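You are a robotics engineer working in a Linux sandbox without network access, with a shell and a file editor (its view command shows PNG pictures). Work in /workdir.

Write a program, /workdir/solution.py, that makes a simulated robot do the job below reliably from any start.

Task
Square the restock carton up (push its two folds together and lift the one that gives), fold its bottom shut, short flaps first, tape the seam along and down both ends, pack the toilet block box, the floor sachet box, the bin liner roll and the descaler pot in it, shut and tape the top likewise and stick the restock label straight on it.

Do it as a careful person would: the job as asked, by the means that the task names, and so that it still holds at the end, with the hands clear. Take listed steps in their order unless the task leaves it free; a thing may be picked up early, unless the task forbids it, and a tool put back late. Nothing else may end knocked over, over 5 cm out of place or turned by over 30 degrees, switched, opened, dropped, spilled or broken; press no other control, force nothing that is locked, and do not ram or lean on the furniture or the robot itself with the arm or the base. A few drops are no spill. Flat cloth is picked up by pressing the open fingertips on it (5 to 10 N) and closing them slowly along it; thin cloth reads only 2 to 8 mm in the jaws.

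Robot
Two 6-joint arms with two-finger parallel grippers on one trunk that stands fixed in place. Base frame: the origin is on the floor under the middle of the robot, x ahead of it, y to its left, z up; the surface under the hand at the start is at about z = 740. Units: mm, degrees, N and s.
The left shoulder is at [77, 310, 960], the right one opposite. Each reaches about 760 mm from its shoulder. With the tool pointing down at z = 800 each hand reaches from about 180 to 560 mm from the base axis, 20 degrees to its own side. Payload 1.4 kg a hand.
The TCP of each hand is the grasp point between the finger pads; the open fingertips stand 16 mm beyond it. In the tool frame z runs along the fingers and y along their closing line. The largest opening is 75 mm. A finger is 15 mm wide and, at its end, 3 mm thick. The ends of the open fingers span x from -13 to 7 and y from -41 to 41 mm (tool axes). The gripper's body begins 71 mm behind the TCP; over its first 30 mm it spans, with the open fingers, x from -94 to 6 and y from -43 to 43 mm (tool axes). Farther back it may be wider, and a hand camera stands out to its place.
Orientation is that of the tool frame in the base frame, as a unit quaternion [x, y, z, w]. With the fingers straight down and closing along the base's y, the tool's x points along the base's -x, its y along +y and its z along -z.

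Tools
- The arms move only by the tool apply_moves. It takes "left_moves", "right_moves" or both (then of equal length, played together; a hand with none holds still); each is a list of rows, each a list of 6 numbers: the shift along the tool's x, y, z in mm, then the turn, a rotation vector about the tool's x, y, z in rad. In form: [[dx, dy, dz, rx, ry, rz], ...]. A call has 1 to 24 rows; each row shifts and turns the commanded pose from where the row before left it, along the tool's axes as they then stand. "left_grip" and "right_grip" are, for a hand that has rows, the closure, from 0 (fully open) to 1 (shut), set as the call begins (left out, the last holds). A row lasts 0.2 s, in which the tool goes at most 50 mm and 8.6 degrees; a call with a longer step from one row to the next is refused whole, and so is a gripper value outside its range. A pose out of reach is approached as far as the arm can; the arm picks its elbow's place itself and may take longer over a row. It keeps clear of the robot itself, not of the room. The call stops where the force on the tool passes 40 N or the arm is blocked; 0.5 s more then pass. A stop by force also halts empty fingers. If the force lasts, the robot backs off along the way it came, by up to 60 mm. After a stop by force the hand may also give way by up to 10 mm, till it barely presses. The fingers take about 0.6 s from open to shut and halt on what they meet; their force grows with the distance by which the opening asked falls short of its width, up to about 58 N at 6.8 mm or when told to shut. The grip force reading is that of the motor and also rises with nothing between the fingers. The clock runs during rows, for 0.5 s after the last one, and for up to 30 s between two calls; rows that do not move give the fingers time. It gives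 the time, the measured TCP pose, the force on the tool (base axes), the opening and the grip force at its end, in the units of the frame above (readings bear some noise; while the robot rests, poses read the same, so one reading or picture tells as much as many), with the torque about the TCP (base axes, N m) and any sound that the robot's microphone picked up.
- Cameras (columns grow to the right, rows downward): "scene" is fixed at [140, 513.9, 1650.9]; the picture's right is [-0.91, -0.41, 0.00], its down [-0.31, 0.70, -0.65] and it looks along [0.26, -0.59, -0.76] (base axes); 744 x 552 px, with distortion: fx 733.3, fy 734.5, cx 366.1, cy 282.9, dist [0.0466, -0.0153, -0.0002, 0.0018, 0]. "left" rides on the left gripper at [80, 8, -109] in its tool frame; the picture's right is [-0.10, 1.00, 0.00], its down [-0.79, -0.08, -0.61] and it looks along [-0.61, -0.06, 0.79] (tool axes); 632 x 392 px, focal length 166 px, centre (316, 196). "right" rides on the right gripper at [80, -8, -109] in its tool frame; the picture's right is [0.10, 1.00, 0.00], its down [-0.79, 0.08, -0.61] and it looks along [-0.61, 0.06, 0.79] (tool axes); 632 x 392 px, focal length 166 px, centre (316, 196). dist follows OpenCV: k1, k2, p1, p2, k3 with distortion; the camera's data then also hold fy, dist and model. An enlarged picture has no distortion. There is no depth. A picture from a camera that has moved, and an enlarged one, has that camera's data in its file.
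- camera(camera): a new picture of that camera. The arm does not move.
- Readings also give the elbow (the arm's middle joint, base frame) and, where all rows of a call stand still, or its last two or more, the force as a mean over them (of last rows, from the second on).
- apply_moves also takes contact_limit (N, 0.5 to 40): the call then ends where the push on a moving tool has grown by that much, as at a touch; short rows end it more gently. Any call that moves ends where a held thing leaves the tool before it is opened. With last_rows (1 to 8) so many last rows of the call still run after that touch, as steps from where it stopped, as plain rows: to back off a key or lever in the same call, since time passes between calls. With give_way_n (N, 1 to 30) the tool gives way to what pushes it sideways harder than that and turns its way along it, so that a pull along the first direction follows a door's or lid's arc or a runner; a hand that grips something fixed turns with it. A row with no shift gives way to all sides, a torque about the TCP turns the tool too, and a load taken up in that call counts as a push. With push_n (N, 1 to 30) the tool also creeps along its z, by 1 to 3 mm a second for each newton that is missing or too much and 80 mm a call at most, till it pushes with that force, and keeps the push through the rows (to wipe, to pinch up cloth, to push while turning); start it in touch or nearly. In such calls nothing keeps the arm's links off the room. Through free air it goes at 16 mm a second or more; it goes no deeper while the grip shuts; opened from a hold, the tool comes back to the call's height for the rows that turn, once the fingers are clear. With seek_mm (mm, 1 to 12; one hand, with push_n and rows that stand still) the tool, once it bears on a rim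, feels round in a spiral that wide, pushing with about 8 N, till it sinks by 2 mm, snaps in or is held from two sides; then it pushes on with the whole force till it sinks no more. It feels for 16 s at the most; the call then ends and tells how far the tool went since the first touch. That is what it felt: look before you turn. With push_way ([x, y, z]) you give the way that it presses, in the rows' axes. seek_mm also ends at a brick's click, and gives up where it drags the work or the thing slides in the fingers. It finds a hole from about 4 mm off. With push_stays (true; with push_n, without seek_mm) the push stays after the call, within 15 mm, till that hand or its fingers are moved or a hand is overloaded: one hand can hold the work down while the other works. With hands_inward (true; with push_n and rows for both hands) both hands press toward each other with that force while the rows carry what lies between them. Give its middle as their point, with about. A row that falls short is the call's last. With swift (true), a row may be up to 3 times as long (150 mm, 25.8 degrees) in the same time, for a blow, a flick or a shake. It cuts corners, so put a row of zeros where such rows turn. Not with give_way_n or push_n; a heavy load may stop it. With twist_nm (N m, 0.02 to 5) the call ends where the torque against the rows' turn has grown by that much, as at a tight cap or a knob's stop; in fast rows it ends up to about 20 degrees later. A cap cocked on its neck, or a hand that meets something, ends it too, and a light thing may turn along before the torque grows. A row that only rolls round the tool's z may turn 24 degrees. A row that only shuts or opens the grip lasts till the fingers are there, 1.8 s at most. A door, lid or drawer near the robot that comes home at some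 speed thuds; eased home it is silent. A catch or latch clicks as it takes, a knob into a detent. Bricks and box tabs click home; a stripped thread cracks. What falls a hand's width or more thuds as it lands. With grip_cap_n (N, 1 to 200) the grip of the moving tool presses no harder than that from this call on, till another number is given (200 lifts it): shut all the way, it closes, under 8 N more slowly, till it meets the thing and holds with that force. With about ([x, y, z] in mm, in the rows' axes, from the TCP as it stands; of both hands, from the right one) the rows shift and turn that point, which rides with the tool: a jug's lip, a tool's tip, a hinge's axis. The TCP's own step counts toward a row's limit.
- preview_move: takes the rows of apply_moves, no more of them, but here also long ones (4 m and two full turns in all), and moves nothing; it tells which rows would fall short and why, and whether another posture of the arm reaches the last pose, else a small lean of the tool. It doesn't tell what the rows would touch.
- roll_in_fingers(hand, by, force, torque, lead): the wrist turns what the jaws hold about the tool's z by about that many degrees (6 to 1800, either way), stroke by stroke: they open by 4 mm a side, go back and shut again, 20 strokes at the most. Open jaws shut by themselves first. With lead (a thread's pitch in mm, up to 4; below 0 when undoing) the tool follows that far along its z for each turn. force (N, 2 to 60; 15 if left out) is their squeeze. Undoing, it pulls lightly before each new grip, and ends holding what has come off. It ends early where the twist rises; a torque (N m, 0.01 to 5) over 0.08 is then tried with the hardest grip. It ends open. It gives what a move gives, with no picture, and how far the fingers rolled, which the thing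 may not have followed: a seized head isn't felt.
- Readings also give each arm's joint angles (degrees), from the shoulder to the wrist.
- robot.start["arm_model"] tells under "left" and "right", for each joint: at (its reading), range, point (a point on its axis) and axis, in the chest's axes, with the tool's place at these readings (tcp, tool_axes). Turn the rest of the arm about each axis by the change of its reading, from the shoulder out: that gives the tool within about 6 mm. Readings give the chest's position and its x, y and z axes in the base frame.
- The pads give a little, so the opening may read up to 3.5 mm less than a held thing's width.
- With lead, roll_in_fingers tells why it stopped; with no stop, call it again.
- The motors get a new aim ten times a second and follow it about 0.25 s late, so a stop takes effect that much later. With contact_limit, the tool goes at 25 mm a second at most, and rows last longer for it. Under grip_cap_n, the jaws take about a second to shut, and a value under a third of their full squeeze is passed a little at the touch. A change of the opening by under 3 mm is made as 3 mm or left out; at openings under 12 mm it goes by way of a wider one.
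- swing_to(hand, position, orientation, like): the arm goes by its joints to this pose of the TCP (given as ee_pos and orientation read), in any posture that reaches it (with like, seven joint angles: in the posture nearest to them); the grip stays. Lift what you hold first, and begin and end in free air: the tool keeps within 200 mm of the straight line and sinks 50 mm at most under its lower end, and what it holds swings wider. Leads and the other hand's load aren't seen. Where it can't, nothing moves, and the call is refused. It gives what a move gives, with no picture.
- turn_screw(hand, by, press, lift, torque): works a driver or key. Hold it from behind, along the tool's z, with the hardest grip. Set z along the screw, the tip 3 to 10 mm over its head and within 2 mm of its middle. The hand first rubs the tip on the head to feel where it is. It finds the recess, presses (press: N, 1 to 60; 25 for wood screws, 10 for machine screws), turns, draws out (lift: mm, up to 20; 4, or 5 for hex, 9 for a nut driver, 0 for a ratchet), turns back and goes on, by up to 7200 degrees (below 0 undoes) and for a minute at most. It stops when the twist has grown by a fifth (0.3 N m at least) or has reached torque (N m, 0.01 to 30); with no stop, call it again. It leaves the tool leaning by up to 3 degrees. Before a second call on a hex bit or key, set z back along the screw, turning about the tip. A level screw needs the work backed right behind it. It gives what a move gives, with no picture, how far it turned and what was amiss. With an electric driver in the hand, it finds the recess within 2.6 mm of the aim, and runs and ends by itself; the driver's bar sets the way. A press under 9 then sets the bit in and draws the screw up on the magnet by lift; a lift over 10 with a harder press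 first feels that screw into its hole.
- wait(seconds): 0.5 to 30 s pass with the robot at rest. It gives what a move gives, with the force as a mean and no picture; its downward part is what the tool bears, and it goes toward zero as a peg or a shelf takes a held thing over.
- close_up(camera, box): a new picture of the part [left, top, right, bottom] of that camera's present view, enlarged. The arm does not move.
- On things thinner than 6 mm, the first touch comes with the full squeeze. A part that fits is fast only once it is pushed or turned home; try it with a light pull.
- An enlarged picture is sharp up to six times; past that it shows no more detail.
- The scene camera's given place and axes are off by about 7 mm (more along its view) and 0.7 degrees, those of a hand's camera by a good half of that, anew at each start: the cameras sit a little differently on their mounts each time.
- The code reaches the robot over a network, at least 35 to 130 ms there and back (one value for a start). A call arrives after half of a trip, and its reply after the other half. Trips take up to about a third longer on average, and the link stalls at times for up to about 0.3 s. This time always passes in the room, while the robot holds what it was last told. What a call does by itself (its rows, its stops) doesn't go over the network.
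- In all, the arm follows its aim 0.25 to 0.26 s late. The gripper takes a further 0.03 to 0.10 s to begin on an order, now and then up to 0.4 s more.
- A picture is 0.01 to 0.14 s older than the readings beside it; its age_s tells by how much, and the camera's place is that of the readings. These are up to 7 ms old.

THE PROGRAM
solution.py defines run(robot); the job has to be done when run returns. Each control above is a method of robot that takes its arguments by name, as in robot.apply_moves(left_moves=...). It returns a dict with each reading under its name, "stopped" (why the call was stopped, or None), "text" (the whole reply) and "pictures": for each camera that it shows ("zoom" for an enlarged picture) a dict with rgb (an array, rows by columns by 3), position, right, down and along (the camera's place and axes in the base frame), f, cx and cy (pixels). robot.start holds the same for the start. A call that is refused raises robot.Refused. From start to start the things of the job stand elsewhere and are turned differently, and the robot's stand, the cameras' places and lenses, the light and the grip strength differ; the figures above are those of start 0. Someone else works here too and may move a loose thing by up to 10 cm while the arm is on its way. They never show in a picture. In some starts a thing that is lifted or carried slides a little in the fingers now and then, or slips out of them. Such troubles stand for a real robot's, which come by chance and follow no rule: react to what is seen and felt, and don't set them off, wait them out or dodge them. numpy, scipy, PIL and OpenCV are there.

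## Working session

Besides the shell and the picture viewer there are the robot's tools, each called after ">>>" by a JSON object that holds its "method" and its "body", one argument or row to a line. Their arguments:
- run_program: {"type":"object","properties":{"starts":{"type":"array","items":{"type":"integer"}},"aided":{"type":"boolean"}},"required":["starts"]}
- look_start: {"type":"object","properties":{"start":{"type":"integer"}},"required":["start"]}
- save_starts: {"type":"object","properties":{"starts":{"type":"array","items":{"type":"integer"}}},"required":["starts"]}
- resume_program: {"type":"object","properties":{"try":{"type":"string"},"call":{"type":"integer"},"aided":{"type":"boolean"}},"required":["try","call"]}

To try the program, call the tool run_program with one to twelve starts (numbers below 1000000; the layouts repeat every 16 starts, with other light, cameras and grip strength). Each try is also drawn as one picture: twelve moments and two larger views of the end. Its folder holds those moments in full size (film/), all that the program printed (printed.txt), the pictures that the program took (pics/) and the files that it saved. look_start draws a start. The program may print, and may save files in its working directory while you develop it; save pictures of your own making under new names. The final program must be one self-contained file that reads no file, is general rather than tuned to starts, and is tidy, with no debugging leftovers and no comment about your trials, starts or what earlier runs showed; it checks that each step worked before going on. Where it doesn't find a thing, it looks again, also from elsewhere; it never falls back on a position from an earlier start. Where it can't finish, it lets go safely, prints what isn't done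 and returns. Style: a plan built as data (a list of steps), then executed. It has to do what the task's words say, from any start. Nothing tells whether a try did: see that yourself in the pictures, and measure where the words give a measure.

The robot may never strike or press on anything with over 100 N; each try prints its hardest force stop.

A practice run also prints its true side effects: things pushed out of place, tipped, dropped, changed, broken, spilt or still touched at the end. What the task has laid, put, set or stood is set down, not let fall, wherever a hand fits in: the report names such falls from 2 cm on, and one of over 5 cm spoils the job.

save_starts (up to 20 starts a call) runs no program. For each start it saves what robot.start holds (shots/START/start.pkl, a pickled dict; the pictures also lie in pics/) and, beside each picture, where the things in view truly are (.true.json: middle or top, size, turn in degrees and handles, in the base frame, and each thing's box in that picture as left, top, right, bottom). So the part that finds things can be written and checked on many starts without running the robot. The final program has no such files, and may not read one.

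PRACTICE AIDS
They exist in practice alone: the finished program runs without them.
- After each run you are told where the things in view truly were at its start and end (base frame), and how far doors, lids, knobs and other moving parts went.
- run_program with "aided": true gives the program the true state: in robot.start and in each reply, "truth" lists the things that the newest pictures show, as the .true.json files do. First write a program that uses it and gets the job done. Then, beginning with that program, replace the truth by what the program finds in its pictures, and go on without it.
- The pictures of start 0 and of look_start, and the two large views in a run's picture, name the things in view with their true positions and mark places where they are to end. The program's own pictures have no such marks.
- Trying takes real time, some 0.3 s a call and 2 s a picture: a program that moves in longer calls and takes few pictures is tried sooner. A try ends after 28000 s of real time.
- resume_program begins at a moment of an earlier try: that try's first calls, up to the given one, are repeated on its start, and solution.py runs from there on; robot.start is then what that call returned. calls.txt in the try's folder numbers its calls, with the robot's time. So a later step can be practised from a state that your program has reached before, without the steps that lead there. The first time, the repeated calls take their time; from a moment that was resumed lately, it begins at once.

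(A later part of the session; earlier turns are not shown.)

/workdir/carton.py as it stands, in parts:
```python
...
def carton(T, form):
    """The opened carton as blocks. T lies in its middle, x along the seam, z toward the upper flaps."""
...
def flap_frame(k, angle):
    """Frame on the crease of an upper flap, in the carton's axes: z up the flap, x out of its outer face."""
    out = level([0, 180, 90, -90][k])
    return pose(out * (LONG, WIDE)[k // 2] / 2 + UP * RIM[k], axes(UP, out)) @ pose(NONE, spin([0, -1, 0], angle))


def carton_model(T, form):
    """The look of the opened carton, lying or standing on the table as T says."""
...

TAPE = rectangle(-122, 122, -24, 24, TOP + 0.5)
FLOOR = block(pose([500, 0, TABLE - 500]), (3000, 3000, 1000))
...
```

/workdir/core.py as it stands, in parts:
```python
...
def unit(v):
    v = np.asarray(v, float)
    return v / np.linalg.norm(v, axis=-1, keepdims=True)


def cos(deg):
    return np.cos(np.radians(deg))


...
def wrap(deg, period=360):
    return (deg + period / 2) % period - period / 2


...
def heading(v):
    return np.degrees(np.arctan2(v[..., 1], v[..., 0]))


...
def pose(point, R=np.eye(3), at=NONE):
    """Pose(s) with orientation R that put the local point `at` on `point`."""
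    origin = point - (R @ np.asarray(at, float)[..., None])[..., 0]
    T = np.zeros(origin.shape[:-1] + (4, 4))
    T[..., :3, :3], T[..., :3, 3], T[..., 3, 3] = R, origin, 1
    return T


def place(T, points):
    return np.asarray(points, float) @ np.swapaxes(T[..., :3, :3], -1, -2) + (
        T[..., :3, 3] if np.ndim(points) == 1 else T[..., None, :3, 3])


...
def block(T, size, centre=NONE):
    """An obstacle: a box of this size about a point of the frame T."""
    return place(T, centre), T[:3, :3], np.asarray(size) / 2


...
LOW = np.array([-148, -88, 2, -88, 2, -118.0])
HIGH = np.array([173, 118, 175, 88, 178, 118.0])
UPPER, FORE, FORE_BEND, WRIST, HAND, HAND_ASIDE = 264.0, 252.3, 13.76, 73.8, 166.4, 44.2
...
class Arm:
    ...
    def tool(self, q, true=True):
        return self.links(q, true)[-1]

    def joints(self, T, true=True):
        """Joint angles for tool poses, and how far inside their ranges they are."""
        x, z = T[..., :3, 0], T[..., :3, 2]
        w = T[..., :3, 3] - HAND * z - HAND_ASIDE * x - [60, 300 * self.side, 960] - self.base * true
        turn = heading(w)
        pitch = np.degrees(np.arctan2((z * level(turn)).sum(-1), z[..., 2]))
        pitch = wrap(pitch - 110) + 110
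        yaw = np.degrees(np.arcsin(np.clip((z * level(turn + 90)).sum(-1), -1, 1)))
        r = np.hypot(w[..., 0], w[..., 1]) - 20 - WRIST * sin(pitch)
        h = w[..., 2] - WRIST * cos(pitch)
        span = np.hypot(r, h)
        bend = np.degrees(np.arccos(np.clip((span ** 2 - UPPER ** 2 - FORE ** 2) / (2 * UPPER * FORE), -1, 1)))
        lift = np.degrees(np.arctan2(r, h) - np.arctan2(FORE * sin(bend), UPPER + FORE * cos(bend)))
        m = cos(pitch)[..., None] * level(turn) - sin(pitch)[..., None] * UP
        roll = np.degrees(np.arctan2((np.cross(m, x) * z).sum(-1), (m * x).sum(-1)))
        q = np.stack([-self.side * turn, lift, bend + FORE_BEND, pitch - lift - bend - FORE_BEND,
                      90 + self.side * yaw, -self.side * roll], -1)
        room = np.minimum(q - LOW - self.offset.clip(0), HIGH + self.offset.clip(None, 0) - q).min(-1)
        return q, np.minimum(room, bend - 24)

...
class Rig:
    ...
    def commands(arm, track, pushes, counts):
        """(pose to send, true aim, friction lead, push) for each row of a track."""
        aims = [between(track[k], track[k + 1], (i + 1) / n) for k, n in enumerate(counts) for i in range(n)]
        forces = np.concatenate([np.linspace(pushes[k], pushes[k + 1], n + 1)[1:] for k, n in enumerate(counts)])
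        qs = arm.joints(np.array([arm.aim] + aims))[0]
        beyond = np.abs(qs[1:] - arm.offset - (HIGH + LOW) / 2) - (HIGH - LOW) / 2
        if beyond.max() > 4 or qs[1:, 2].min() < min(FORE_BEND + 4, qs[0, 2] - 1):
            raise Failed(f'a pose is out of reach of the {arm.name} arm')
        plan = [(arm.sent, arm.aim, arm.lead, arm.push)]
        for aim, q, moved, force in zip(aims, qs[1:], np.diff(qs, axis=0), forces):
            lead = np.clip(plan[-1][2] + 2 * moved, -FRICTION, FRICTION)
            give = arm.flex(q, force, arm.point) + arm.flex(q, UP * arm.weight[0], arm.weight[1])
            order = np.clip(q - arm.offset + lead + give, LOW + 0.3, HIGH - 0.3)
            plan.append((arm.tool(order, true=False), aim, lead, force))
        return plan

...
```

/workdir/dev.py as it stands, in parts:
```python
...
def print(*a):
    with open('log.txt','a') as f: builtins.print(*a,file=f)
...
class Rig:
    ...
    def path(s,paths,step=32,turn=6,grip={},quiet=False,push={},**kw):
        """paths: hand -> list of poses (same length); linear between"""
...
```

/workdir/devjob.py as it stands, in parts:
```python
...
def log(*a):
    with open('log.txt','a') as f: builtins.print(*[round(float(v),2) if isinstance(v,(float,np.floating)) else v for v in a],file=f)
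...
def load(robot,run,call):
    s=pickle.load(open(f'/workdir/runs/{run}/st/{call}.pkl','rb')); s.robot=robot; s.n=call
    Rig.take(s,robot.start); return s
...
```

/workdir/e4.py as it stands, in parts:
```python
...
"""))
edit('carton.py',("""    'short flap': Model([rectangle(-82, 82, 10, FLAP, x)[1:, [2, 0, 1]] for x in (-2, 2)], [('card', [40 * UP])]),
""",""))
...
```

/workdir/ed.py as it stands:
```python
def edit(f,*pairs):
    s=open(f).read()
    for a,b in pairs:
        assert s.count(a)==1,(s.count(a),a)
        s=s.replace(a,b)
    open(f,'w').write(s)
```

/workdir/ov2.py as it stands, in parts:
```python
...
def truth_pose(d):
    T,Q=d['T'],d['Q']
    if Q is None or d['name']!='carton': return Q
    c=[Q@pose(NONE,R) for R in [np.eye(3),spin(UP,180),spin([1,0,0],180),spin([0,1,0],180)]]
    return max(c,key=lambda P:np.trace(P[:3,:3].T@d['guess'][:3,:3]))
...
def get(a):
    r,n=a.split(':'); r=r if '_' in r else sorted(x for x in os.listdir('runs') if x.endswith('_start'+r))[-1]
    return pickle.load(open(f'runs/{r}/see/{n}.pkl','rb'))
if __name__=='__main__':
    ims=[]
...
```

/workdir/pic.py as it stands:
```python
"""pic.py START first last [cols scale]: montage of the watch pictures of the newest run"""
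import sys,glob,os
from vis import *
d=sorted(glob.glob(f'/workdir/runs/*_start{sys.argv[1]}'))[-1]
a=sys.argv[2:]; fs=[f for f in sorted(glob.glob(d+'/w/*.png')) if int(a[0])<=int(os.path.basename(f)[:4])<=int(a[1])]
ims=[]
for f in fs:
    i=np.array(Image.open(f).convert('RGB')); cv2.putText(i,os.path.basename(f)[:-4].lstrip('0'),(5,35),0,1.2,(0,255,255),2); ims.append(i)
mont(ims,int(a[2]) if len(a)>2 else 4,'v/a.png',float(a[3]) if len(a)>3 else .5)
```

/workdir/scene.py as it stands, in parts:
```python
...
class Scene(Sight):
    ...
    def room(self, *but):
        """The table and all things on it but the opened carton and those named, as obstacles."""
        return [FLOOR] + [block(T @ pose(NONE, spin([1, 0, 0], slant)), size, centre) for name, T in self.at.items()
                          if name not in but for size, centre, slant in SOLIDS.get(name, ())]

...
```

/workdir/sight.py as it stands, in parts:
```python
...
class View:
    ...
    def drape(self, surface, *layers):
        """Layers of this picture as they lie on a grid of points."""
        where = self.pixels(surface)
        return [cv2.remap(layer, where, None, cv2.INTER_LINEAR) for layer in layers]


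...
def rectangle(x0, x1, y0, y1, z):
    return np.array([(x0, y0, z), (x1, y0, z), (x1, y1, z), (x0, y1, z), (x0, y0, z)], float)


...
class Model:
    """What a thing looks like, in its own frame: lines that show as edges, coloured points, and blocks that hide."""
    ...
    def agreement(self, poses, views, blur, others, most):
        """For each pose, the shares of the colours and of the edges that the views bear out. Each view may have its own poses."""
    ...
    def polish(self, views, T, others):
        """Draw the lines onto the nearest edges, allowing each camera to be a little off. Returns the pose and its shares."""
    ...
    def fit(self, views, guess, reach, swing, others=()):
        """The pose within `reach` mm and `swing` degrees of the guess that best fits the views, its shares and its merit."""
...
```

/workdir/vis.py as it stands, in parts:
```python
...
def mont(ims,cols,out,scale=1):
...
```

```bash
cd /workdir; python3 - <<'E'
from ed import edit
edit('carton.py',("TAPE = rectangle(-122",'''def flap_angles(views, T, form, others):
    """The angles at which the upper flaps show best, near those that they are thought to have."""
    upper, blocks = list(form.upper), carton(T, form)
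    for k in np.flatnonzero(np.array(form.upper) < 85):
        angles = upper[k] + np.arange(-12, 13, 1.5)
        flaps = [carton(T, form._replace(upper=[angle] * 4))[3 * k + 1] for angle in angles]
        poses, (x, y, z) = np.array([pose(centre, R) for centre, R, _ in flaps]), flaps[0][2]
        faces = [rectangle(-y, y, -z, z, side * x)[1:, [2, 0, 1]] for side in (-1, 1)]
        model = Model(faces, [('card', np.zeros((1, 3)))], [block(np.eye(4), 2 * flaps[0][2])])
        shares = model.agreement(poses, views, 1.5, others + blocks[:3 * k + 1] + blocks[3 * k + 2:], 99)[1]
        upper[k] = angles[np.argmax(shares - np.abs(angles - upper[k]) / 150)]
    return tuple(upper)


def fit_carton(views, guess, form, reach, swing, others):
    """Pose, shares, merit and form of the opened carton."""
    T, before, merit = carton_model(guess, form).fit(views, guess, reach, swing, others)
    for _ in range(2):
        form = form._replace(upper=flap_angles(views, T, form, others))
        T, shares = carton_model(T, form).polish(views, T, others)
    return T, shares, merit + sum(shares - before), form


TAPE = rectangle(-122'''))
E
cat > t4.py <<'E'
from ov2 import *
import glob,re,time
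from multiprocessing import Pool
HY=[(-2,-20),(-20,-2),(-14,-14),(-24,-24)]
def one(f):
    d=pickle.load(open(f,'rb'))
    if d['name']!='carton' or d['Q'] is None or d['form'].upper[2]!=-14 and d['form'].upper[3]!=-14: return
    Q=truth_pose(d); j=Job.__new__(Job); j.at=d['at']; others=j.room('carton')[1:]; form=d['form']
    t=time.process_time()
    forms=[form._replace(upper=(*form.upper[:2],a if form.upper[2]==-14 else form.upper[2],b)) for a,b in HY]
    fits=[fit_carton(d['views'],d['guess'],fo,20,8,others) for fo in forms]
    T,sh,m,fo=max(fits,key=lambda f:f[2])
    # true angles
    ang=[]
    for k in range(4):
        piv=place(Q@flap_frame(k,0),NONE); c=[t for n,t in d['truth'].items() if n.endswith('flap') and np.linalg.norm(np.array(t['pivot'])-piv)<25]
        ang.append(round(c[0]['now']) if c else 999)
    e=lambda T:np.r_[(T-Q)[:2,3],wrap(heading(T[:3,0])-heading(Q[:3,0]),180)]
    return f"{f[14:-4].replace('/see/',':')} n{len(d['views'])} old {e(d['T']).round()} new {e(T).round()} {(sh*100).round()} {np.round(fo.upper)} {ang} {time.process_time()-t:.1f}s".replace('.  ',' ').replace('. ',' ').replace('.]',']'),e(d['T']),e(T)
if __name__=='__main__':
    R=[r for r in Pool(2).map(one,sorted(glob.glob('runs/070_*/see/*.pkl'),key=lambda f:(f.split('/')[1],int(f.split('/')[-1][:-4])))) if r]
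    for r in R:
        if np.abs(r[2]*[1,1,2]).max()>7 or np.abs(r[1]*[1,1,2]).max()>8 or len(sys.argv)>1: print(re.sub(' +',' ',r[0]))
    for k in (1,2): E=np.abs([r[k] for r in R]); print(len(R),'rms',np.sqrt((E**2).mean(0)),'90%',np.percentile(E,90,axis=0))
E
OMP_NUM_THREADS=1 python3 t4.py
```

```text
0:25 n1 old [14 1 3] new [ 3 1 -1] [37 24] [ -2 0 -5 -23] [0, 999, -2, -21] 2.4s
0:34 n1 old [16 11 8] new [8 3 1] [56 26] [ -6 -2 -4 -20] [0, 0, -1, -21] 2.2s
0:35 n1 old [ 7 3 -0] new [ 8 6 -0] [64 24] [ -6 -2 -5 -14] [0, 0, -1, -21] 2.4s
0:39 n1 old [16 12 8] new [8 2 1] [55 26] [ -6 -2 -4 -14] [0, 0, -1, -21] 2.3s
0:42 n2 old [9 8 4] new [-3 4 -0] [65 21] [ -3 -4 -20 -2] [0, 0, -1, -21] 3.7s
0:47 n2 old [8 0 3] new [-1 3 0] [71 32] [-10 -3 -0 -23] [0, 0, -1, -21] 4.0s
0:48 n2 old [13 1 3] new [-0 2 -0] [70 33] [ 65 66 -0 -28] [68, 66, -1, -21] 4.0s
1:11 n2 old [ 5 -5 0] new [14 -3 6] [67 25] [ 0 0 -17 -18] [0, 0, -1, -17] 4.1s
1:14 n2 old [ 3 -7 1] new [ 3 -7 1] [64 36] [88 88 58 -2] [89, 86, 56, -17] 3.7s
1:26 n1 old [ 6 -4 0] new [ 7 -4 0] [58 26] [ -8 2 -15 -21] [0, 1, -22, -20] 2.3s
10:11 n2 old [14 5 5] new [ 19 -21 6] [56 14] [ 2 6 -8 -18] [0, 0, -2, -21] 4.2s
12:25 n1 old [ 6 9 -5] new [ 1 4 -2] [56 35] [ -6 3 -2 -22] [0, 0, -2, -20] 2.3s
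12:31 n1 old [ 4 -4 5] new [1 3 0] [33 24] [ -3 0 -4 -26] [0, 0, -1, -20] 2.4s
12:38 n2 old [12 7 6] new [ 1 -3 -1] [54 33] [ 65 64 -2 -22] [68, 66, -2, -20] 4.0s
14:8 n2 old [ 3 -5 2] new [8 3 5] [60 17] [ -4 0 -24 -21] [0, 0, -7, -19] 4.0s
14:31 n1 old [ 2 -2 -1] new [98 39 7] [44 5] [ -2 -6 -0 -20] [1, 0, -6, -29] 2.2s
14:35 n1 old [5 8 2] new [-2 -2 -1] [56 33] [-16 -3 -4 -24] [999, 0, -6, -29] 2.3s
2:9 n2 old [ 3 -1 1] new [ 6 -8 5] [65 22] [ 2 2 -14 -14] [1, 0, -14, -17] 4.1s
2:11 n2 old [ 4 16 2] new [-3 -3 1] [58 28] [ 12 10 -5 -17] [72, 81, -10, -17] 4.1s
2:12 n3 old [ 0 -20 1] new [-2 -2 2] [65 29] [ 6 9 -5 -22] [72, 81, -10, -17] 5.5s
2:13 n4 old [ -2 -38 2] new [ 0 -1 2] [75 32] [ 9 0 -6 -20] [72, 81, -10, -17] 7.0s
2:14 n1 old [ -6 -42 1] new [-18 -55 2] [29 15] [ 4 -4 -6 -22] [72, 81, -10, -17] 2.3s
2:15 n1 old [ 11 -54 21] new [ 13 -43 16] [45 11] [ -3 0 -24 -0] [72, 81, -10, -17] 2.3s
2:16 n2 old [-15 -57 1] new [ -6 -42 0] [50 17] [ 2 0 -11 -14] [72, 81, -10, -17] 3.8s
2:17 n3 old [-14 -55 2] new [ -6 -39 1] [60 26] [ 0 -3 -10 -0] [72, 81, -10, -17] 5.4s
2:18 n1 old [-57 -15 32] new [-12 -47 2] [53 18] [ 0 -10 -10 -22] [72, 81, -10, -17] 2.4s
2:19 n3 old [-52 -10 35] new [-19 -56 -0] [59 18] [ 6 0 -6 -24] [72, 81, -10, -17] 5.5s
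2:20 n4 old [-12 -50 2] new [-18 -56 1] [59 23] [ 0 0 -10 -23] [72, 81, -10, -17] 5.6s
2:21 n4 old [-12 35 -16] new [-16 -56 0] [62 22] [ 0 0 -10 -27] [72, 81, -10, -17] 5.7s
2:26 n1 old [ -3 -22 3] new [-15 -56 1] [54 21] [ 0 0 -10 -11] [72, 81, -10, -17] 2.0s
2:27 n2 old [ -1 -11 2] new [-16 -55 1] [54 26] [ 0 0 -9 -24] [72, 81, -10, -17] 3.1s
2:28 n4 old [ -4 46 -48] new [-17 -55 1] [57 26] [ 0 2 -8 -24] [72, 81, -10, -17] 5.4s
2:29 n4 old [53 -1 28] new [-19 -56 0] [59 26] [ 3 4 -5 -20] [72, 81, -10, -17] 5.5s
3:30 n1 old [13 6 2] new [ 0 -0 -0] [29 21] [ -3 0 -2 -23] [0, 0, -2, -19] 2.5s
3:35 n2 old [8 3 2] new [-0 2 -0] [67 36] [ 0 -3 -2 -20] [0, 0, -2, -19] 3.4s
9:25 n1 old [ 45 -22 -25] new [ 102 -100 -62] [42 7] [ 0 8 -2 -24] [0, 0, -9, -15] 2.1s
9:26 n2 old [48 19 90] new [ 80 -126 -50] [40 4] [ 0 -4 -2 -20] [999, 0, -9, -15] 3.0s
9:27 n2 old [ -7 2 -70] new [ 32 14 -80] [64 7] [ 6 -8 -18 2] [0, 0, -15, -9] 3.1s
9:28 n4 old [-24 -2 -62] new [ 45 22 -78] [59 9] [ 8 0 -23 -11] [0, 0, -15, -9] 5.8s
9:29 n4 old [ 18 -40 -75] new [52 18 86] [47 11] [ 0 2 -26 -14] [0, 0, -15, -9] 7.1s
9:30 n4 old [ 1 3 -0] new [ 19 31 -70] [56 6] [ 0 0 -14 -14] [0, 0, -15, -9] 7.1s
104 rms [12.9 15.1 16.8] 90% [13.8 21.2 13.9]
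104 rms [18.8 24.5 17.4] 90% [18.2 45.4  5.3]
```

```bash
cd /workdir; for s in 0 1 3 12 9 10 14; do echo -n "$s: "; grep -E "^\(|rips" runs/070_start$s/log.txt | sed -E 's/.*rip ([0-9]+) ?(SNAP)?.*/\1\2/; s/.*rips.*/|/' | tr '\n' ' '; echo; done; grep -E "^\(" runs/070_start14/log.txt | sed 's/\[ */[/g; s/\. /  /g; s/\.\]/]/g; s/  */ /g; s/\.0,/,/g' | head -15 | cut -c1-170;  grep -E "^\(" runs/070_start12/log.txt | sed 's/\[ */[/g; s/\. /  /g; s/\.\]/]/g; s/  */ /g; s/\.0,/,/g' | tail -13 | cut -c1-170
```

```text
0: 0 1 0 1 1 2 4 0 1 1 | 0SNAP 0 1 2SNAP 0 1 1 2 4 0 1 2SNAP | 1SNAP 0 
1: 0 1 0 1 1 2 4 0 0 1 | 0 0 0 0 1 2SNAP 0 1 1 2 4 0 1 2SNAP | 0 0 0 0SNAP 
3: 0 1 0 1 1 2 4 1 1 1 | 0SNAP 0 1 2SNAP 0 1 1 2 4 0 1 2SNAP | 1SNAP 0 
12: 0 2 0 1 1 2 5 0 1 1 | 0SNAP 0 1 3SNAP 0 1 1 2 5 0 1 2SNAP | 0SNAP 0 
9: 0 1 0 1 1 2 5 0 1 1 | 0SNAP 0 
10: 0 1 0 1 1 2 5 0 1 1 | 0SNAP 0 
14: 0 1 0 1 1 2 3 0 0 0 | 0 0 0 0 0 1 0 1 1 2 5 0 1 1 | 0SNAP 0 
(-133, -66, 80, 5, 0.0) #156 roller [-132.5 1.2 -66.7] err [0.5 1.2 -0.7] gam 79 tilt [0.4 0.2] F [-13 -2.8 -2.8] w 21.8 L [86 -8 59] rip 0 
(-133, -7, 80, 5, -0.8) #157 roller [-133 -0.7 -9.9] err [-0.4 -0.7 -2.9] gam 80 tilt [0.6 0 ] F [-5.2 0.8 -7.4] w 21.8 L [86 -7 59] rip 1 
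(-111, 28, 90, 0, 0.0) #158 roller [-107.8 1.7 25.2] err [2.7 1.7 -2.8] gam 89 tilt [0.4 0.6] F [-8.4 -4.4 -0.1] w 21.8 L [86 -8 59] rip 0 
(-111, 11, 90, 0, 7.0) #159 roller [-110.2 1.1 13.5] err [0.3 1.1 2.5] gam 90 tilt [0.5 0.3] F [-3.9 -2.7 5.9] w 21.8 L [86 -8 59] rip 1 
(-60, 11, 92, 0.5, 7.0) #160 roller [-63.2 0.4 14.5] err [-3.7 0.4 1 ] gam 92 tilt [1 -0.2] F [-3.9 -1.3 4.7] w 21.8 L [86 -8 59] rip 1 
(10, 11, 95, 0.5, 7.0) #161 roller [5.9 1.1 15.3] err [-4.5 1.1 1.9] gam 95 tilt [1.1 -0 ] F [-3.2 -1.6 4.7] w 21.8 L [86 -8 59] rip 2 
(112, 11, 128, 0.5, 7.0) #169 roller [107.3 -0.2 16.4] err [-5.2 -0.2 2.9] gam 129 tilt [0.6 0.1] F [-2 1.7 3.9] w 21.8 L [90 -56 59] rip 3 
(148, -16, 155, 0, 0.0) #171 roller [150.6 0.1 -15.6] err [2.1 0.1 -2.1] gam 154 tilt [-2.8 0.1] F [-1.2 0.1 -0.2] w 21.8 L [91 -56 59] rip 0 
(134, -16, 155, -4.5, 0.0) #172 roller [140.9 -1.2 -15 ] err [6.4 -1.2 -1.5] gam 154 tilt [-3.2 -0.4] F [10.4 0.5 -3.2] w 21.8 L [93 -56 57] rip 0 
(134, -66, 155, -4.5, 0.5) #173 roller [143.1 -2.2 -63.1] err [2.2 -2.2 0.5] gam 154 tilt [-3.3 -0.1] F [2.1 0.5 0.7] w 21.8 L [92 -56 57] rip 0 
(136.2, -64, 130, -4.5, 0.0) #174 roller [139.5 -2 -55.3] err [-3.6 -2 6.2] gam 131 tilt [0.4 -0.4] F [5.1 0.1 -8 ] w 21.8 L [92 -55 57] rip 0 
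(139.9, -64, 122, -4.5, 0.0) #175 roller [143.4 -7.8 -47.6] err [-3.4 -7.8 13.9] gam 123 tilt [0.2 -1.9] F [5.8 -0.1 -4.1] w 21.8 L [92 -56 57] rip 0 
(143.2, -64, 114, -4.5, 0.0) #176 roller [146 -14.2 -39.6] err [-4.1 -14.2 21.9] gam 115 tilt [0.4 -3.3] F [5.2 -0.1 -3 ] w 21.8 L [92 -56 57] rip 0 
(165, 35, 115, 0, 0.0) #178 roller [173.1 0.8 36.7] err [1.2 0.8 -0.8] gam 115 tilt [0.1 0.2] F [0.5 -0.4 -8 ] w 21.8 L [89 -55 60] rip 0 
(-133, -66, 80, 5, 0.0) #229 roller [-131.6 1.4 -67.7] err [1.4 1.4 -1.7] gam 79 tilt [0.1 0.3] F [-13.2 -4.7 -4.4] w 21.8 L [104 4 59] rip 0 
(165, 35, 115, 0, 0.0) #213 roller [164.5 -0 31.5] err [3.7 -0 -1.7] gam 115 tilt [-0.4 -0.2] F [1.6 0.1 -6.3] w 21.8 L [58 -54 60] rip 0 
(-133, -66, 80, 5, 0.0) #469 roller [-131.3 -0.3 -67.8] err [1.7 -0.3 -1.8] gam 80 tilt [0 0.1] F [-9 -2 -7] w 21.8 L [89 -9 58] rip 1 
(-133, -7, 80, 5, -0.8) #470 roller [-131.8 -3.5 -8.9] err [-0.6 -3.5 -1.9] gam 80 tilt [-0.1 -0.3] F [-6.5 -1.2 -8.9] w 21.8 L [89 -9 58] rip 3 SNAP
(-111, 28, 90, 0, 0.0) #471 roller [-104.8 3.7 26 ] err [4.5 3.7 -2 ] gam 89 tilt [0.3 0.6] F [-6.6 -3.8 -1.9] w 21.8 L [90 -8 58] rip 0 
(-111, 11, 90, 0, 7.0) #472 roller [-105.2 2.9 11.7] err [4.1 2.9 0.7] gam 89 tilt [0.3 0.5] F [2.4 2 5 ] w 21.8 L [89 -9 58] rip 1 
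(-60, 11, 92, 0.5, 7.0) #473 roller [-62.5 -1 12.5] err [-4.2 -1 0.8] gam 93 tilt [0.3 -0.2] F [-4.3 -1.5 4 ] w 21.8 L [89 -9 58] rip 1 
(10, 11, 95, 0.5, 7.0) #474 roller [5.9 -1.8 13 ] err [-5.8 -1.8 1.3] gam 96 tilt [0.2 -0.5] F [-3.6 -1.7 3.9] w 21.8 L [89 -9 58] rip 2 
(112, 11, 128, 0.5, 7.0) #482 roller [109.8 -3.2 14.3] err [-4 -3.2 2.6] gam 129 tilt [0.1 -0.6] F [-3.1 1.5 3.4] w 21.8 L [95 -58 55] rip 5 
(148, -16, 155, 0, 0.0) #484 roller [150.8 -0.6 -20.4] err [1 -0.6 -5.2] gam 154 tilt [-3 -0.1] F [-3.6 2 -1.2] w 21.8 L [95 -58 54] rip 0 
(134, -16, 155, -4.5, 0.0) #485 roller [135.8 1.1 -15.4] err [0 1.1 -0.1] gam 155 tilt [-3 -0.5] F [7.5 -1.6 -8.6] w 21.8 L [97 -57 53] rip 1 
(134, -66, 155, -4.5, 0.5) #486 roller [136.8 -1.1 -64.5] err [1 -1.1 0.8] gam 155 tilt [-3.1 -0.4] F [3.7 3.2 -0.3] w 21.8 L [97 -57 53] rip 2 SNAP
(136.2, -64, 130, -4.5, 0.0) #487 roller [135.8 -1.6 -60.8] err [-2.2 -1.6 2.5] gam 131 tilt [-0 -0.2] F [5.3 -3.9 -7 ] w 21.8 L [97 -57 53] rip 0 SNAP
(165, 35, 115, 0, 0.0) #488 roller [170 -0 34.8] err [3.3 -0 -0.9] gam 115 tilt [-0.3 0 ] F [0.4 0.1 -7.3] w 21.8 L [95 -57 56] rip 0 
```

```bash
cd /workdir; python3 - <<'E'
from vis import *
import glob
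ims=[]
for s in (0,1,14,12):
    for f in sorted(glob.glob(f'runs/070_start{s}/w/*taped2.png'))[:2]:
        i=np.array(Image.open(f).convert('RGB')); cv2.putText(i,f"{s} "+f.split('/')[-1][:4],(5,35),0,1.2,(0,255,255),2); ims.append(i)
mont(ims,4,'v/a.png',.55)
E
```

```text
(no output)
```

View /workdir/v/a.png

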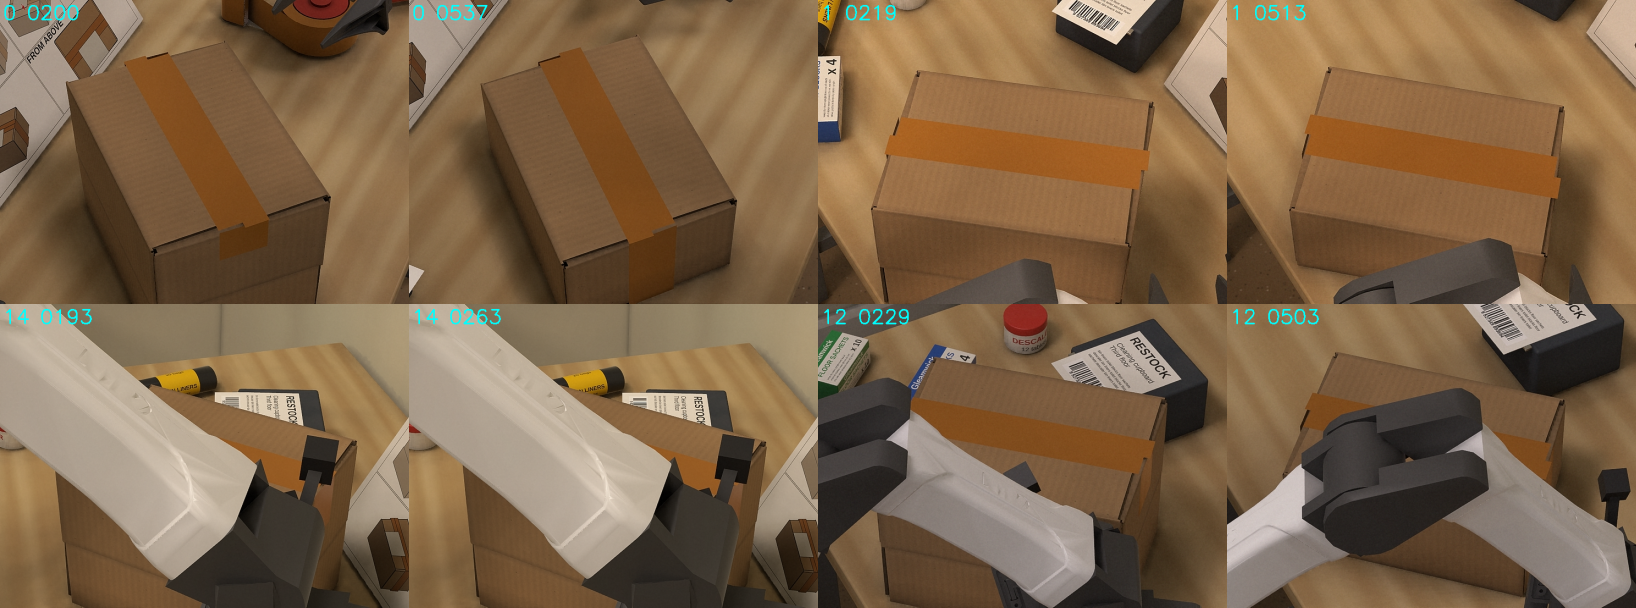

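```bash
cd /workdir; cat > t5.py <<'E'
from ov2 import *
import glob,re
from vis import mont
rows=[]
for s in (0,1,3,12,9,10,14):
    L=open(f'runs/070_start{s}/log.txt').read(); steps={}; k=0
    for l in L.split('\n'):
        if l.startswith('#####'): k=int(l.split()[1])
        if l.startswith('  see'): steps[int(l.split()[1])]=k
    best={}
    for n,k in steps.items():
        f=f'runs/070_start{s}/see/{n}.pkl'
        if k<11 or not os.path.exists(f): continue
        d=pickle.load(open(f,'rb'))
        if d['name']!='carton' or d['Q'] is None: continue
        Q=d['Q']
        for e in (1,-1):
            y,z=np.meshgrid(np.arange(-45,45.),np.arange(60,-60.,-1)); P=place(Q,np.dstack([0*y+122*e,y,z]))
            for v in d['views']:
                ray=v.T[:3,3]-P[60,45]; q=unit(ray)@Q[:3,0]*e
                im,op=v.drape(P,v.rgb,v.open); q*=(op>0).mean()**2*v.f/np.linalg.norm(ray)
                key=(k>=26,e)
                if q>best.get(key,(0.05,))[0]: best[key]=(q,im)
    rows+=[best.get((t,e),(0,np.zeros((120,90,3),np.uint8)))[1] for t in (False,True) for e in (1,-1)]
im=np.vstack([np.hstack([rows[4*i+j] for i in range(7)]) for j in range(4)])
im=cv2.resize(im,None,fx=2,fy=2); cv2.imwrite('v/a.png',np.clip(im[...,::-1]*1.6,0,255))
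E
python3 t5.py
```

```text
[ WARN:0@1.894] global loadsave.cpp:1063 imwrite_ Unsupported depth image for selected encoder is fallbacked to CV_8U.
```

View /workdir/v/a.png

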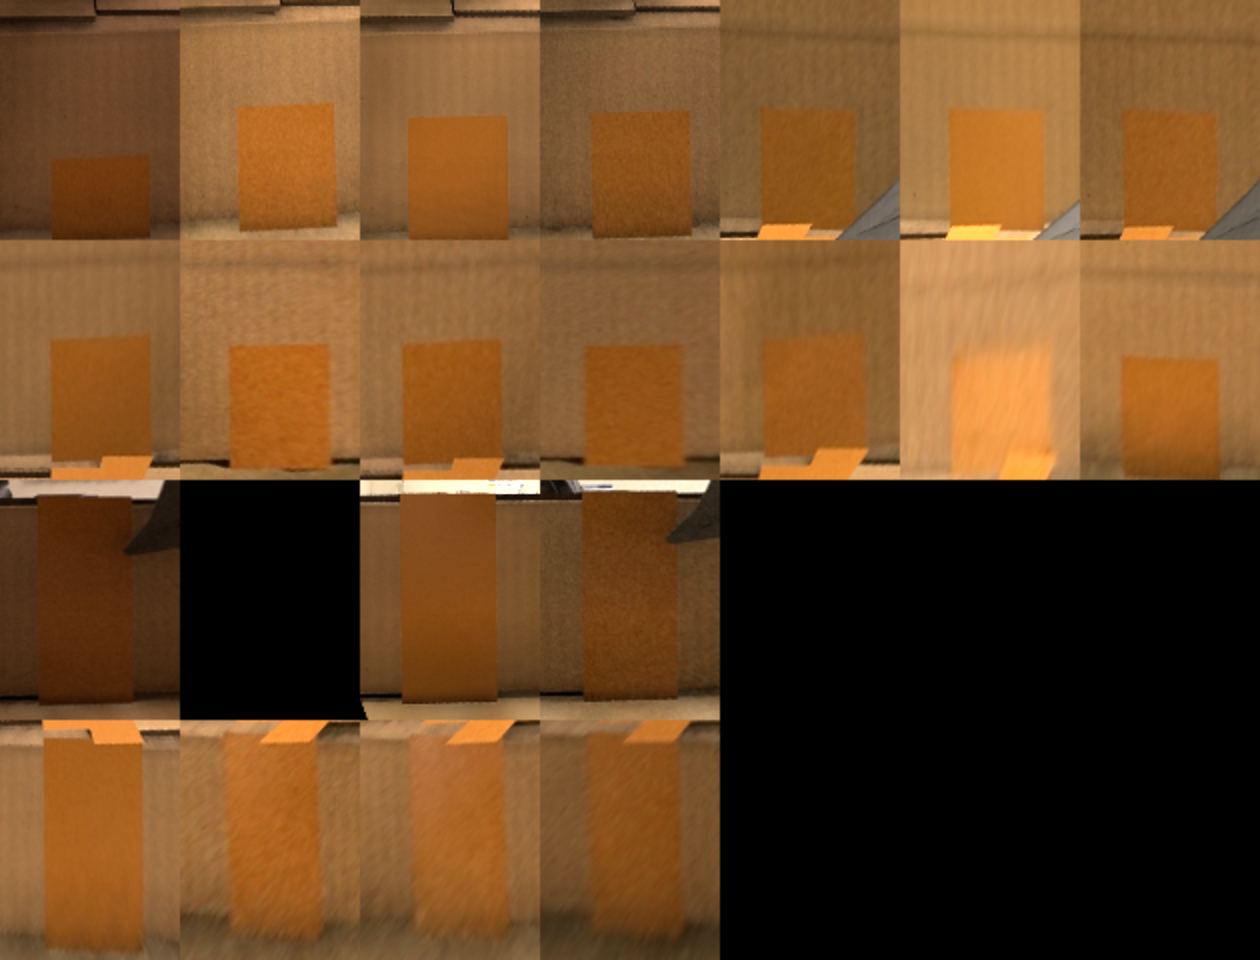

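```bash
cd /workdir; show(){ awk -v a="^##### $2 " -v b="^##### $3 " '$0~a{p=1} $0~b{p=0} p' runs/070_start$1/log.txt | sed 's/\[ */[/g; s/\. /  /g; s/\.\]/]/g; s/  */ /g; s/\.0,/,/g' ; }; show 14 13 19 | grep -vE "TROUBLE|^ \[.*\] hd [^(]*$" | sed -E "s/ [a-z][BTW]-?[0-9]+//g; s/\('(toile|floor|desca)[^)]*\)//g; s/ err \[[^]]*\] F\[[^]]*\]//g" | cut -c1-150 | head -75
```

```text
##### 13 stand it on its bottom t 633.6 call 302 cpu 40 real 1546
 stand up right score 1.6 top 80 z [0.6 0.3 -0.7]
 see 23 carton 1 [430 -125 825] 119 [44 25] ERR [-3 4 -4] 0.3
 see 24 carton 1 [430 -126 825] 118 [47 34] ERR [-3 3 -4] -0.7
pinched #310 t652 | l [304 453 990] w50 | r [492 -96 966] w3
tipped #313 t659 | l [304 453 990] w50 | r [494 -122 917] w3
 see 25 carton 1 [432 -127 793] 101 [63 33] ERR [-1 4 1] -0.5
##### 14 spread the long top flaps t 667.9 call 319 cpu 43 real 1614
 astride both score 0.52 [4 -8 3] [8 -4 5] [-3 -9 3] [5 -6 7]
 see 26 carton 1 [431 -136 793] 103 [42 33] ERR [-4 -7 1] 0.8
spread #325 t692 | l [309 -170 904] w44 | r [571 -106 885] w43
PRINT Could not spread the long top flaps: a pose is out of reach of the right arm.
trouble #326 t692 | l [309 -170 904] w44 | r [571 -106 885] w43
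 see 27 carton 1 [445 -129 793] 109 [63 26] ERR [3 -1 1] 0.6
##### 14 spread the long top flaps t 716.1 call 336 cpu 46 real 1688
 astride both score 0.6 [-1 -10 2] [6 -5 7] [2 -9 4] [8 -4 5]
 see 28 carton 1 [437 -132 793] 107 [48 15] ERR [-5 -4 1] -1.7
 see 29 carton 1 [441 -130 793] 109 [50 26] ERR [-0 -2 1] 0.2
spread #347 t750 | l [268 -174 877] w44 | r [592 -87 882] w44
free #349 t752 | l [349 -167 945] w44 | r [530 -97 964] w44
##### 15 pack the toilet block box t 752.4 call 349 cpu 49 real 1754
 pack toilet block box score 1.08 right
 see 30 toilet block box 1 [302 -412 760] 100 [78 64] ERR [-0 -1 0] 0.5
gripped #358 t779 | l [303 452 989] w44 | r [303 -438 758] w52
 [339 -145 793] hd 110 z [-1 -1 100]   ('bin l', [518, 317, 758.0], 11, 0) 
 see 31 carton 1 [341 -147 793] 109 [42 27] ERR [2 -2 1] -1.1
PRINT Could not pack the toilet block box: the carton was not where it had been.
trouble #365 t798 | l [303 452 990] w44 | r [422 -242 1039] w52
lowered #376 t814 | l [308 457 1005] w64 | r [302 -438 758] w52
 see 32 carton 1 [342 -144 793] 110 [61 29] ERR [3 1 0] 0.2
##### 15 pack the toilet block box t 823.9 call 382 cpu 53 real 1900
 pack toilet block box score 0.69 right
 see 33 toilet block box 1 [297 -411 760] 99 [76 68] ERR [-3 -1 0] 0.0
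gripped #388 t837 | l [308 457 1005] w64 | r [296 -416 754] w52
 [339 -145 793] hd 110 z [-1 -1 100]   ('bin l', [518, 317, 758.0], 11, 0) 
 >> 389 838.8 ['stopped in row 4 (right hand): the held thing left the tool; the commanded pose is now the measured one']
PRINT Could not pack the toilet block box: the robot stopped: stopped in row 4 (right hand): the held thing left the tool; the commanded pose is now t
trouble #390 t839 | l [308 457 1005] w64 | r [298 -416 816] w48
lowered #400 t848 | l [315 462 1022] w75 | r [297 -417 784] w0
PRINT While letting go: something is in the way of the toilet block box.
trouble #402 t850 | l [315 462 1022] w75 | r [299 -414 823] w0
 see 34 toilet block box 1 [299 -412 760] 98 [76 55] ERR [-0 -2 0] 0.4
 see 35 carton 1 [343 -137 793] 112 [55 24] ERR [5 8 0] 2.2
##### 15 pack the toilet block box t 863.9 call 413 cpu 58 real 1978
 pack toilet block box score 1.08 right
 see 36 toilet block box 1 [299 -411 760] 98 [76 63] ERR [-0 -1 0] 0.3
gripped #418 t876 | l [315 468 1039] w75 | r [300 -437 758] w52
 [339 -145 793] hd 110 z [-1 -1 100]   ('bin l', [518, 317, 758.0], 11, 0) 
 see 37 carton 1 [342 -147 793] 109 [58 19] ERR [3 -2 1] -1.0
lowered #428 t905 | l [315 468 1039] w75 | r [350 -59 779] w52
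 [339 -144 793] hd 110 z [0 0 100]   ('bin l', [518, 317, 758.0], 11, 0) 
packed #432 t910 | l [315 468 1039] w75 | r [347 -60 1011] w72
 [340 -144 792] hd 110 z [-0 -0 100]   ('bin l', [518, 317, 758.0], 11, 0) 
 in carton toilet block box 0.0
 see 38 toilet block box 1 [369 -80 760] -69 [78 61] ERR [-0 -0 -7] 0.3
##### 16 pack the floor sachet box t 912.9 call 434 cpu 63 real 2091
 pack floor sachet box score 0.95 right
 see 39 floor sachet box 1 [214 -546 758] 79 [78 61] ERR [-2 -3 0] 0.1
gripped #440 t930 | l [315 468 1039] w75 | r [207 -568 755] w48
 [338 -146 792] hd 110 z [0 0 100]   ('bin l', [518, 317, 758.0], 11, 0) 
 see 40 carton 1 [342 -144 793] 108 [59 24] ERR [3 -0 1] -1.1
lowered #449 t950 | l [315 468 1039] w75 | r [408 -208 774] w48
 [339 -144 793] hd 110 z [-0 -0 100]   ('bin l', [518, 317, 758.0], 11, 0) 
packed #453 t956 | l [315 468 1039] w75 | r [394 -200 1004] w68
 [339 -144 792] hd 110 z [0 0 100]   ('bin l', [518, 317, 758.0], 11, 0) 
 in carton floor sachet box 0.0
 see 41 floor sachet box 1 [397 -190 758] 118 [78 56] ERR [0 -3 -7] -0.8
##### 17 pack the bin liner roll t 957.5 call 455 cpu 67 real 2189
 carry bin liner roll score 0.74 left [350 175] 60
 see 42 bin liner roll 1 [520 315 758] -169 [76 52] ERR [2 -2 0] -0.4
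gripped #461 t973 | l [521 315 749] w44 | r [304 -452 990] w68
 [338 -145 792] hd 110 z [1 1 100]   ('bin l', [518, 317, 758.0], 11, 0) 
lowered #466 t982 | l [346 173 750] w44 | r [305 -453 990] w68
 [340 -144 792] hd 110 z [-1 -1 100]   ('bin l', [349, 178, 759.0], -120, 1) 
 pack bin liner roll score 0.8 right
```

```bash
cd /workdir; show(){ awk -v a="^##### $2 " -v b="^##### $3 " '$0~a{p=1} $0~b{p=0} p' runs/070_start$1/log.txt | sed 's/\[ */[/g; s/\. /  /g; s/\.\]/]/g; s/  */ /g; s/\.0,/,/g' ; }; show 9 14 19 | grep -vE "TROUBLE" | sed -E "s/ [a-z][BW]-?[0-9]+//g; s/\('(bin|floor|desca)[^)]*\)//g" | cut -c1-170 | head -32; show 14 14 15 | tail -3 | cut -c1-150; python3 pic.py 9 270 300 3 .6
```

```text
##### 14 spread the long top flaps t 527.6 call 268 cpu 34 real 1312
 astride both score 0.54 [-4 -9 2] [4 -7 6] [4 -8 4] [8 -2 5]
 see 22 carton 1 [441 -141 793] 97 [31 30] ERR [-12 -0 1] -5.1
 see 23 carton 1 [452 -142 793] 101 [57 29] ERR [-1 -1 1] -0.7
spread #279 t561 | l [299 -171 888] err [-3 0 -5] F[3 -0 3] w44 | r [582 -110 899] err [-16 3 -7] F[-9 -1 6] w44
 [460 -136 792] hd 103 z [0 0 100] bT-57 fT-27 lT0 rT0
free #281 t564 | l [357 -162 937] err [-1 1 -7] F[3 -4 -1] w44 | r [544 -123 966] err [-1 1 -3] F[0 1 -3] w44
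 [468 -136 792] hd 103 z [0 0 100] bT-27 fT-11 lT0 rT0
##### 15 pack the toilet block box t 563.7 call 281 cpu 36 real 1393
 pack toilet block box score 1.08 right
 see 24 toilet block box 1 [397 180 760] 60 [73 62] ERR [3 1 0] -0.8
 >> 286 583.1 ['the right forearm leant on something, up to 8 N']
PRINT Could not pack the toilet block box: the jaws do not get down round the toilet block box.
trouble #287 t583 | l [306 451 989] err [2 -1 1] F[-0 -0 -2] w44 | r [416 212 806] err [5 8 46] F[-3 -5 14] w74
 [374 -37 839] hd -3 z [4 74 68] bT-31 fT-6 lT0 rT0
 >> 288 584.6 ['the right forearm leant on something, up to 8 N']
 >> 289 586.0 ['the right forearm leant on something, up to 8 N']
 see 25 carton 1 [415 -36 793] 129 [60 6] ERR [45 -22 1] -25.0
 see 26 carton 2 [418 4 793] 64 [58 19] ERR [48 19 0] 89.7
##### 15 pack the toilet block box t 604.8 call 299 cpu 41 real 1473
 pack toilet block box score 0 None
PRINT Could not pack the toilet block box: no hand can bring the toilet block box into the carton.
trouble #300 t605 | l [312 456 1003] err [0 0 -0] F[0 -0 -0] w64 | r [454 -147 1045] err [0 0 -2] F[-0 -0 0] w74
 [370 -14 792] hd -26 z [-0 -0 100] bT-15 fT-9 lT0 rT0
 see 27 carton 2 [364 -13 793] 83 [64 9] ERR [-7 2 1] -70.3
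 see 28 carton 4 [346 -16 793] 92 [65 5] ERR [-24 -2 1] -61.7
 see 29 carton 4 [388 -55 793] 78 [52 9] ERR [18 -40 1] -75.2
 see 30 carton 4 [371 -12 793] 153 [69 32] ERR [1 3 1] -0.2
##### 15 pack the toilet block box t 632.1 call 319 cpu 49 real 1524
 carry bin liner roll score 0.24 left [395 -230] 140
 see 31 bin liner roll 1 [508 157 758] -146 [66 54] ERR [0 -4 0] -0.6
gripped #325 t650 | l [537 177 754] err [-2 -0 -2] F[-0 0 2] w44 | r [302 -451 988] err [-2 0 0] F[1 -0 1] w74
 [329 -147 792] hd 114 z [0 0 100] bB90 bT-7 bW92 fT-29 lB90 lT0 lW88 rT0 rW88
free #349 t752 | l [349 -167 945] err [-1 1 -2] F[3 -4 -1] w44 | r [530 -97 964] err [0 -0 -4] F[0 1 -2] w44
 [339 -145 793] hd 110 z [0 -0 100] bB90 bT-7 bW92 fB90 fT-29 lT2 lW88 rT0 rW88
```

View /workdir/v/a.png

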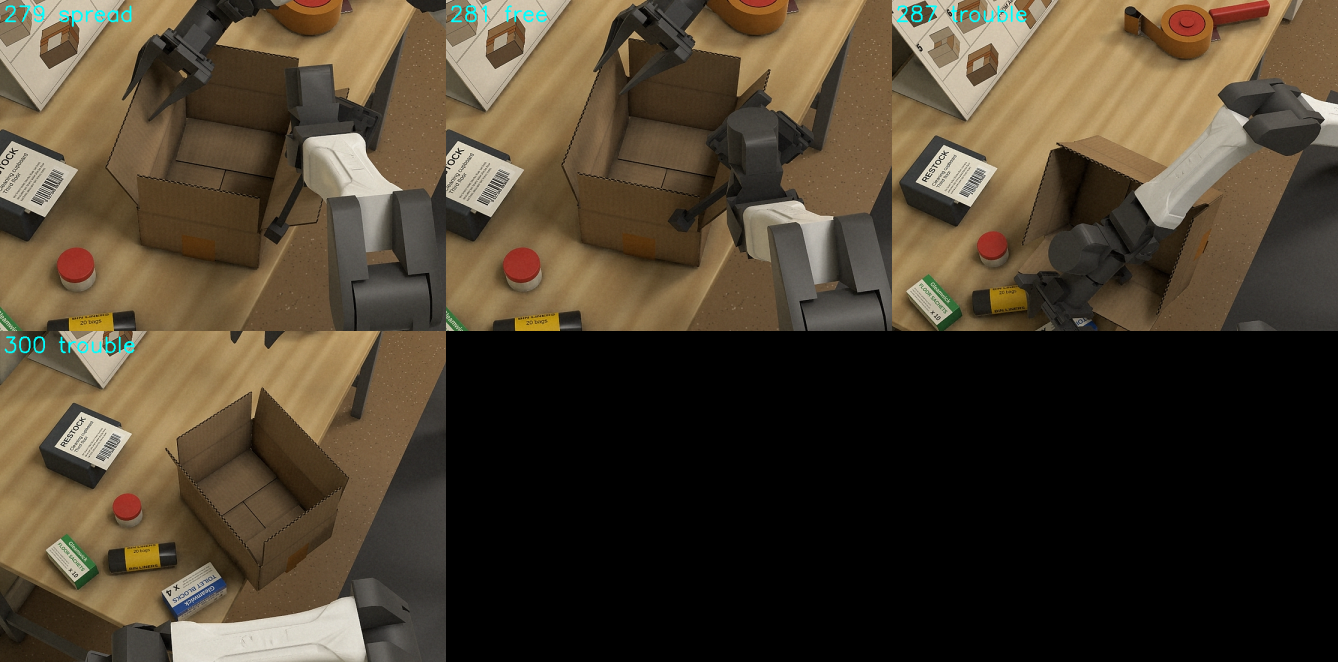

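```bash
cd /workdir; python3 - <<'E'
from ed import edit
edit('core.py',
("""        span = np.hypot(r, h)
        bend = np.degrees(np.arccos(np.clip((span ** 2 - UPPER ** 2 - FORE ** 2) / (2 * UPPER * FORE), -1, 1)))
""","""        bend = np.degrees(np.arccos(np.clip((r ** 2 + h ** 2 - UPPER ** 2 - FORE ** 2) / (2 * UPPER * FORE), -1, cos(12))))
"""),
("""        beyond = np.abs(qs[1:] - arm.offset - (HIGH + LOW) / 2) - (HIGH - LOW) / 2
        if beyond.max() > 4 or qs[1:, 2].min() < min(FORE_BEND + 4, qs[0, 2] - 1):
""","""        reached = arm.tool(qs[1:].clip(LOW + arm.offset, HIGH + arm.offset))
        if np.linalg.norm((reached - aims)[:, :3, 3], axis=1).max() > 35:
"""))
E
grep -n "arm.read = " core.py
```

```text
346:                arm.read = arm.joints(pose(reply[arm.name + '_ee_pos'], R), true=False)[0]
```

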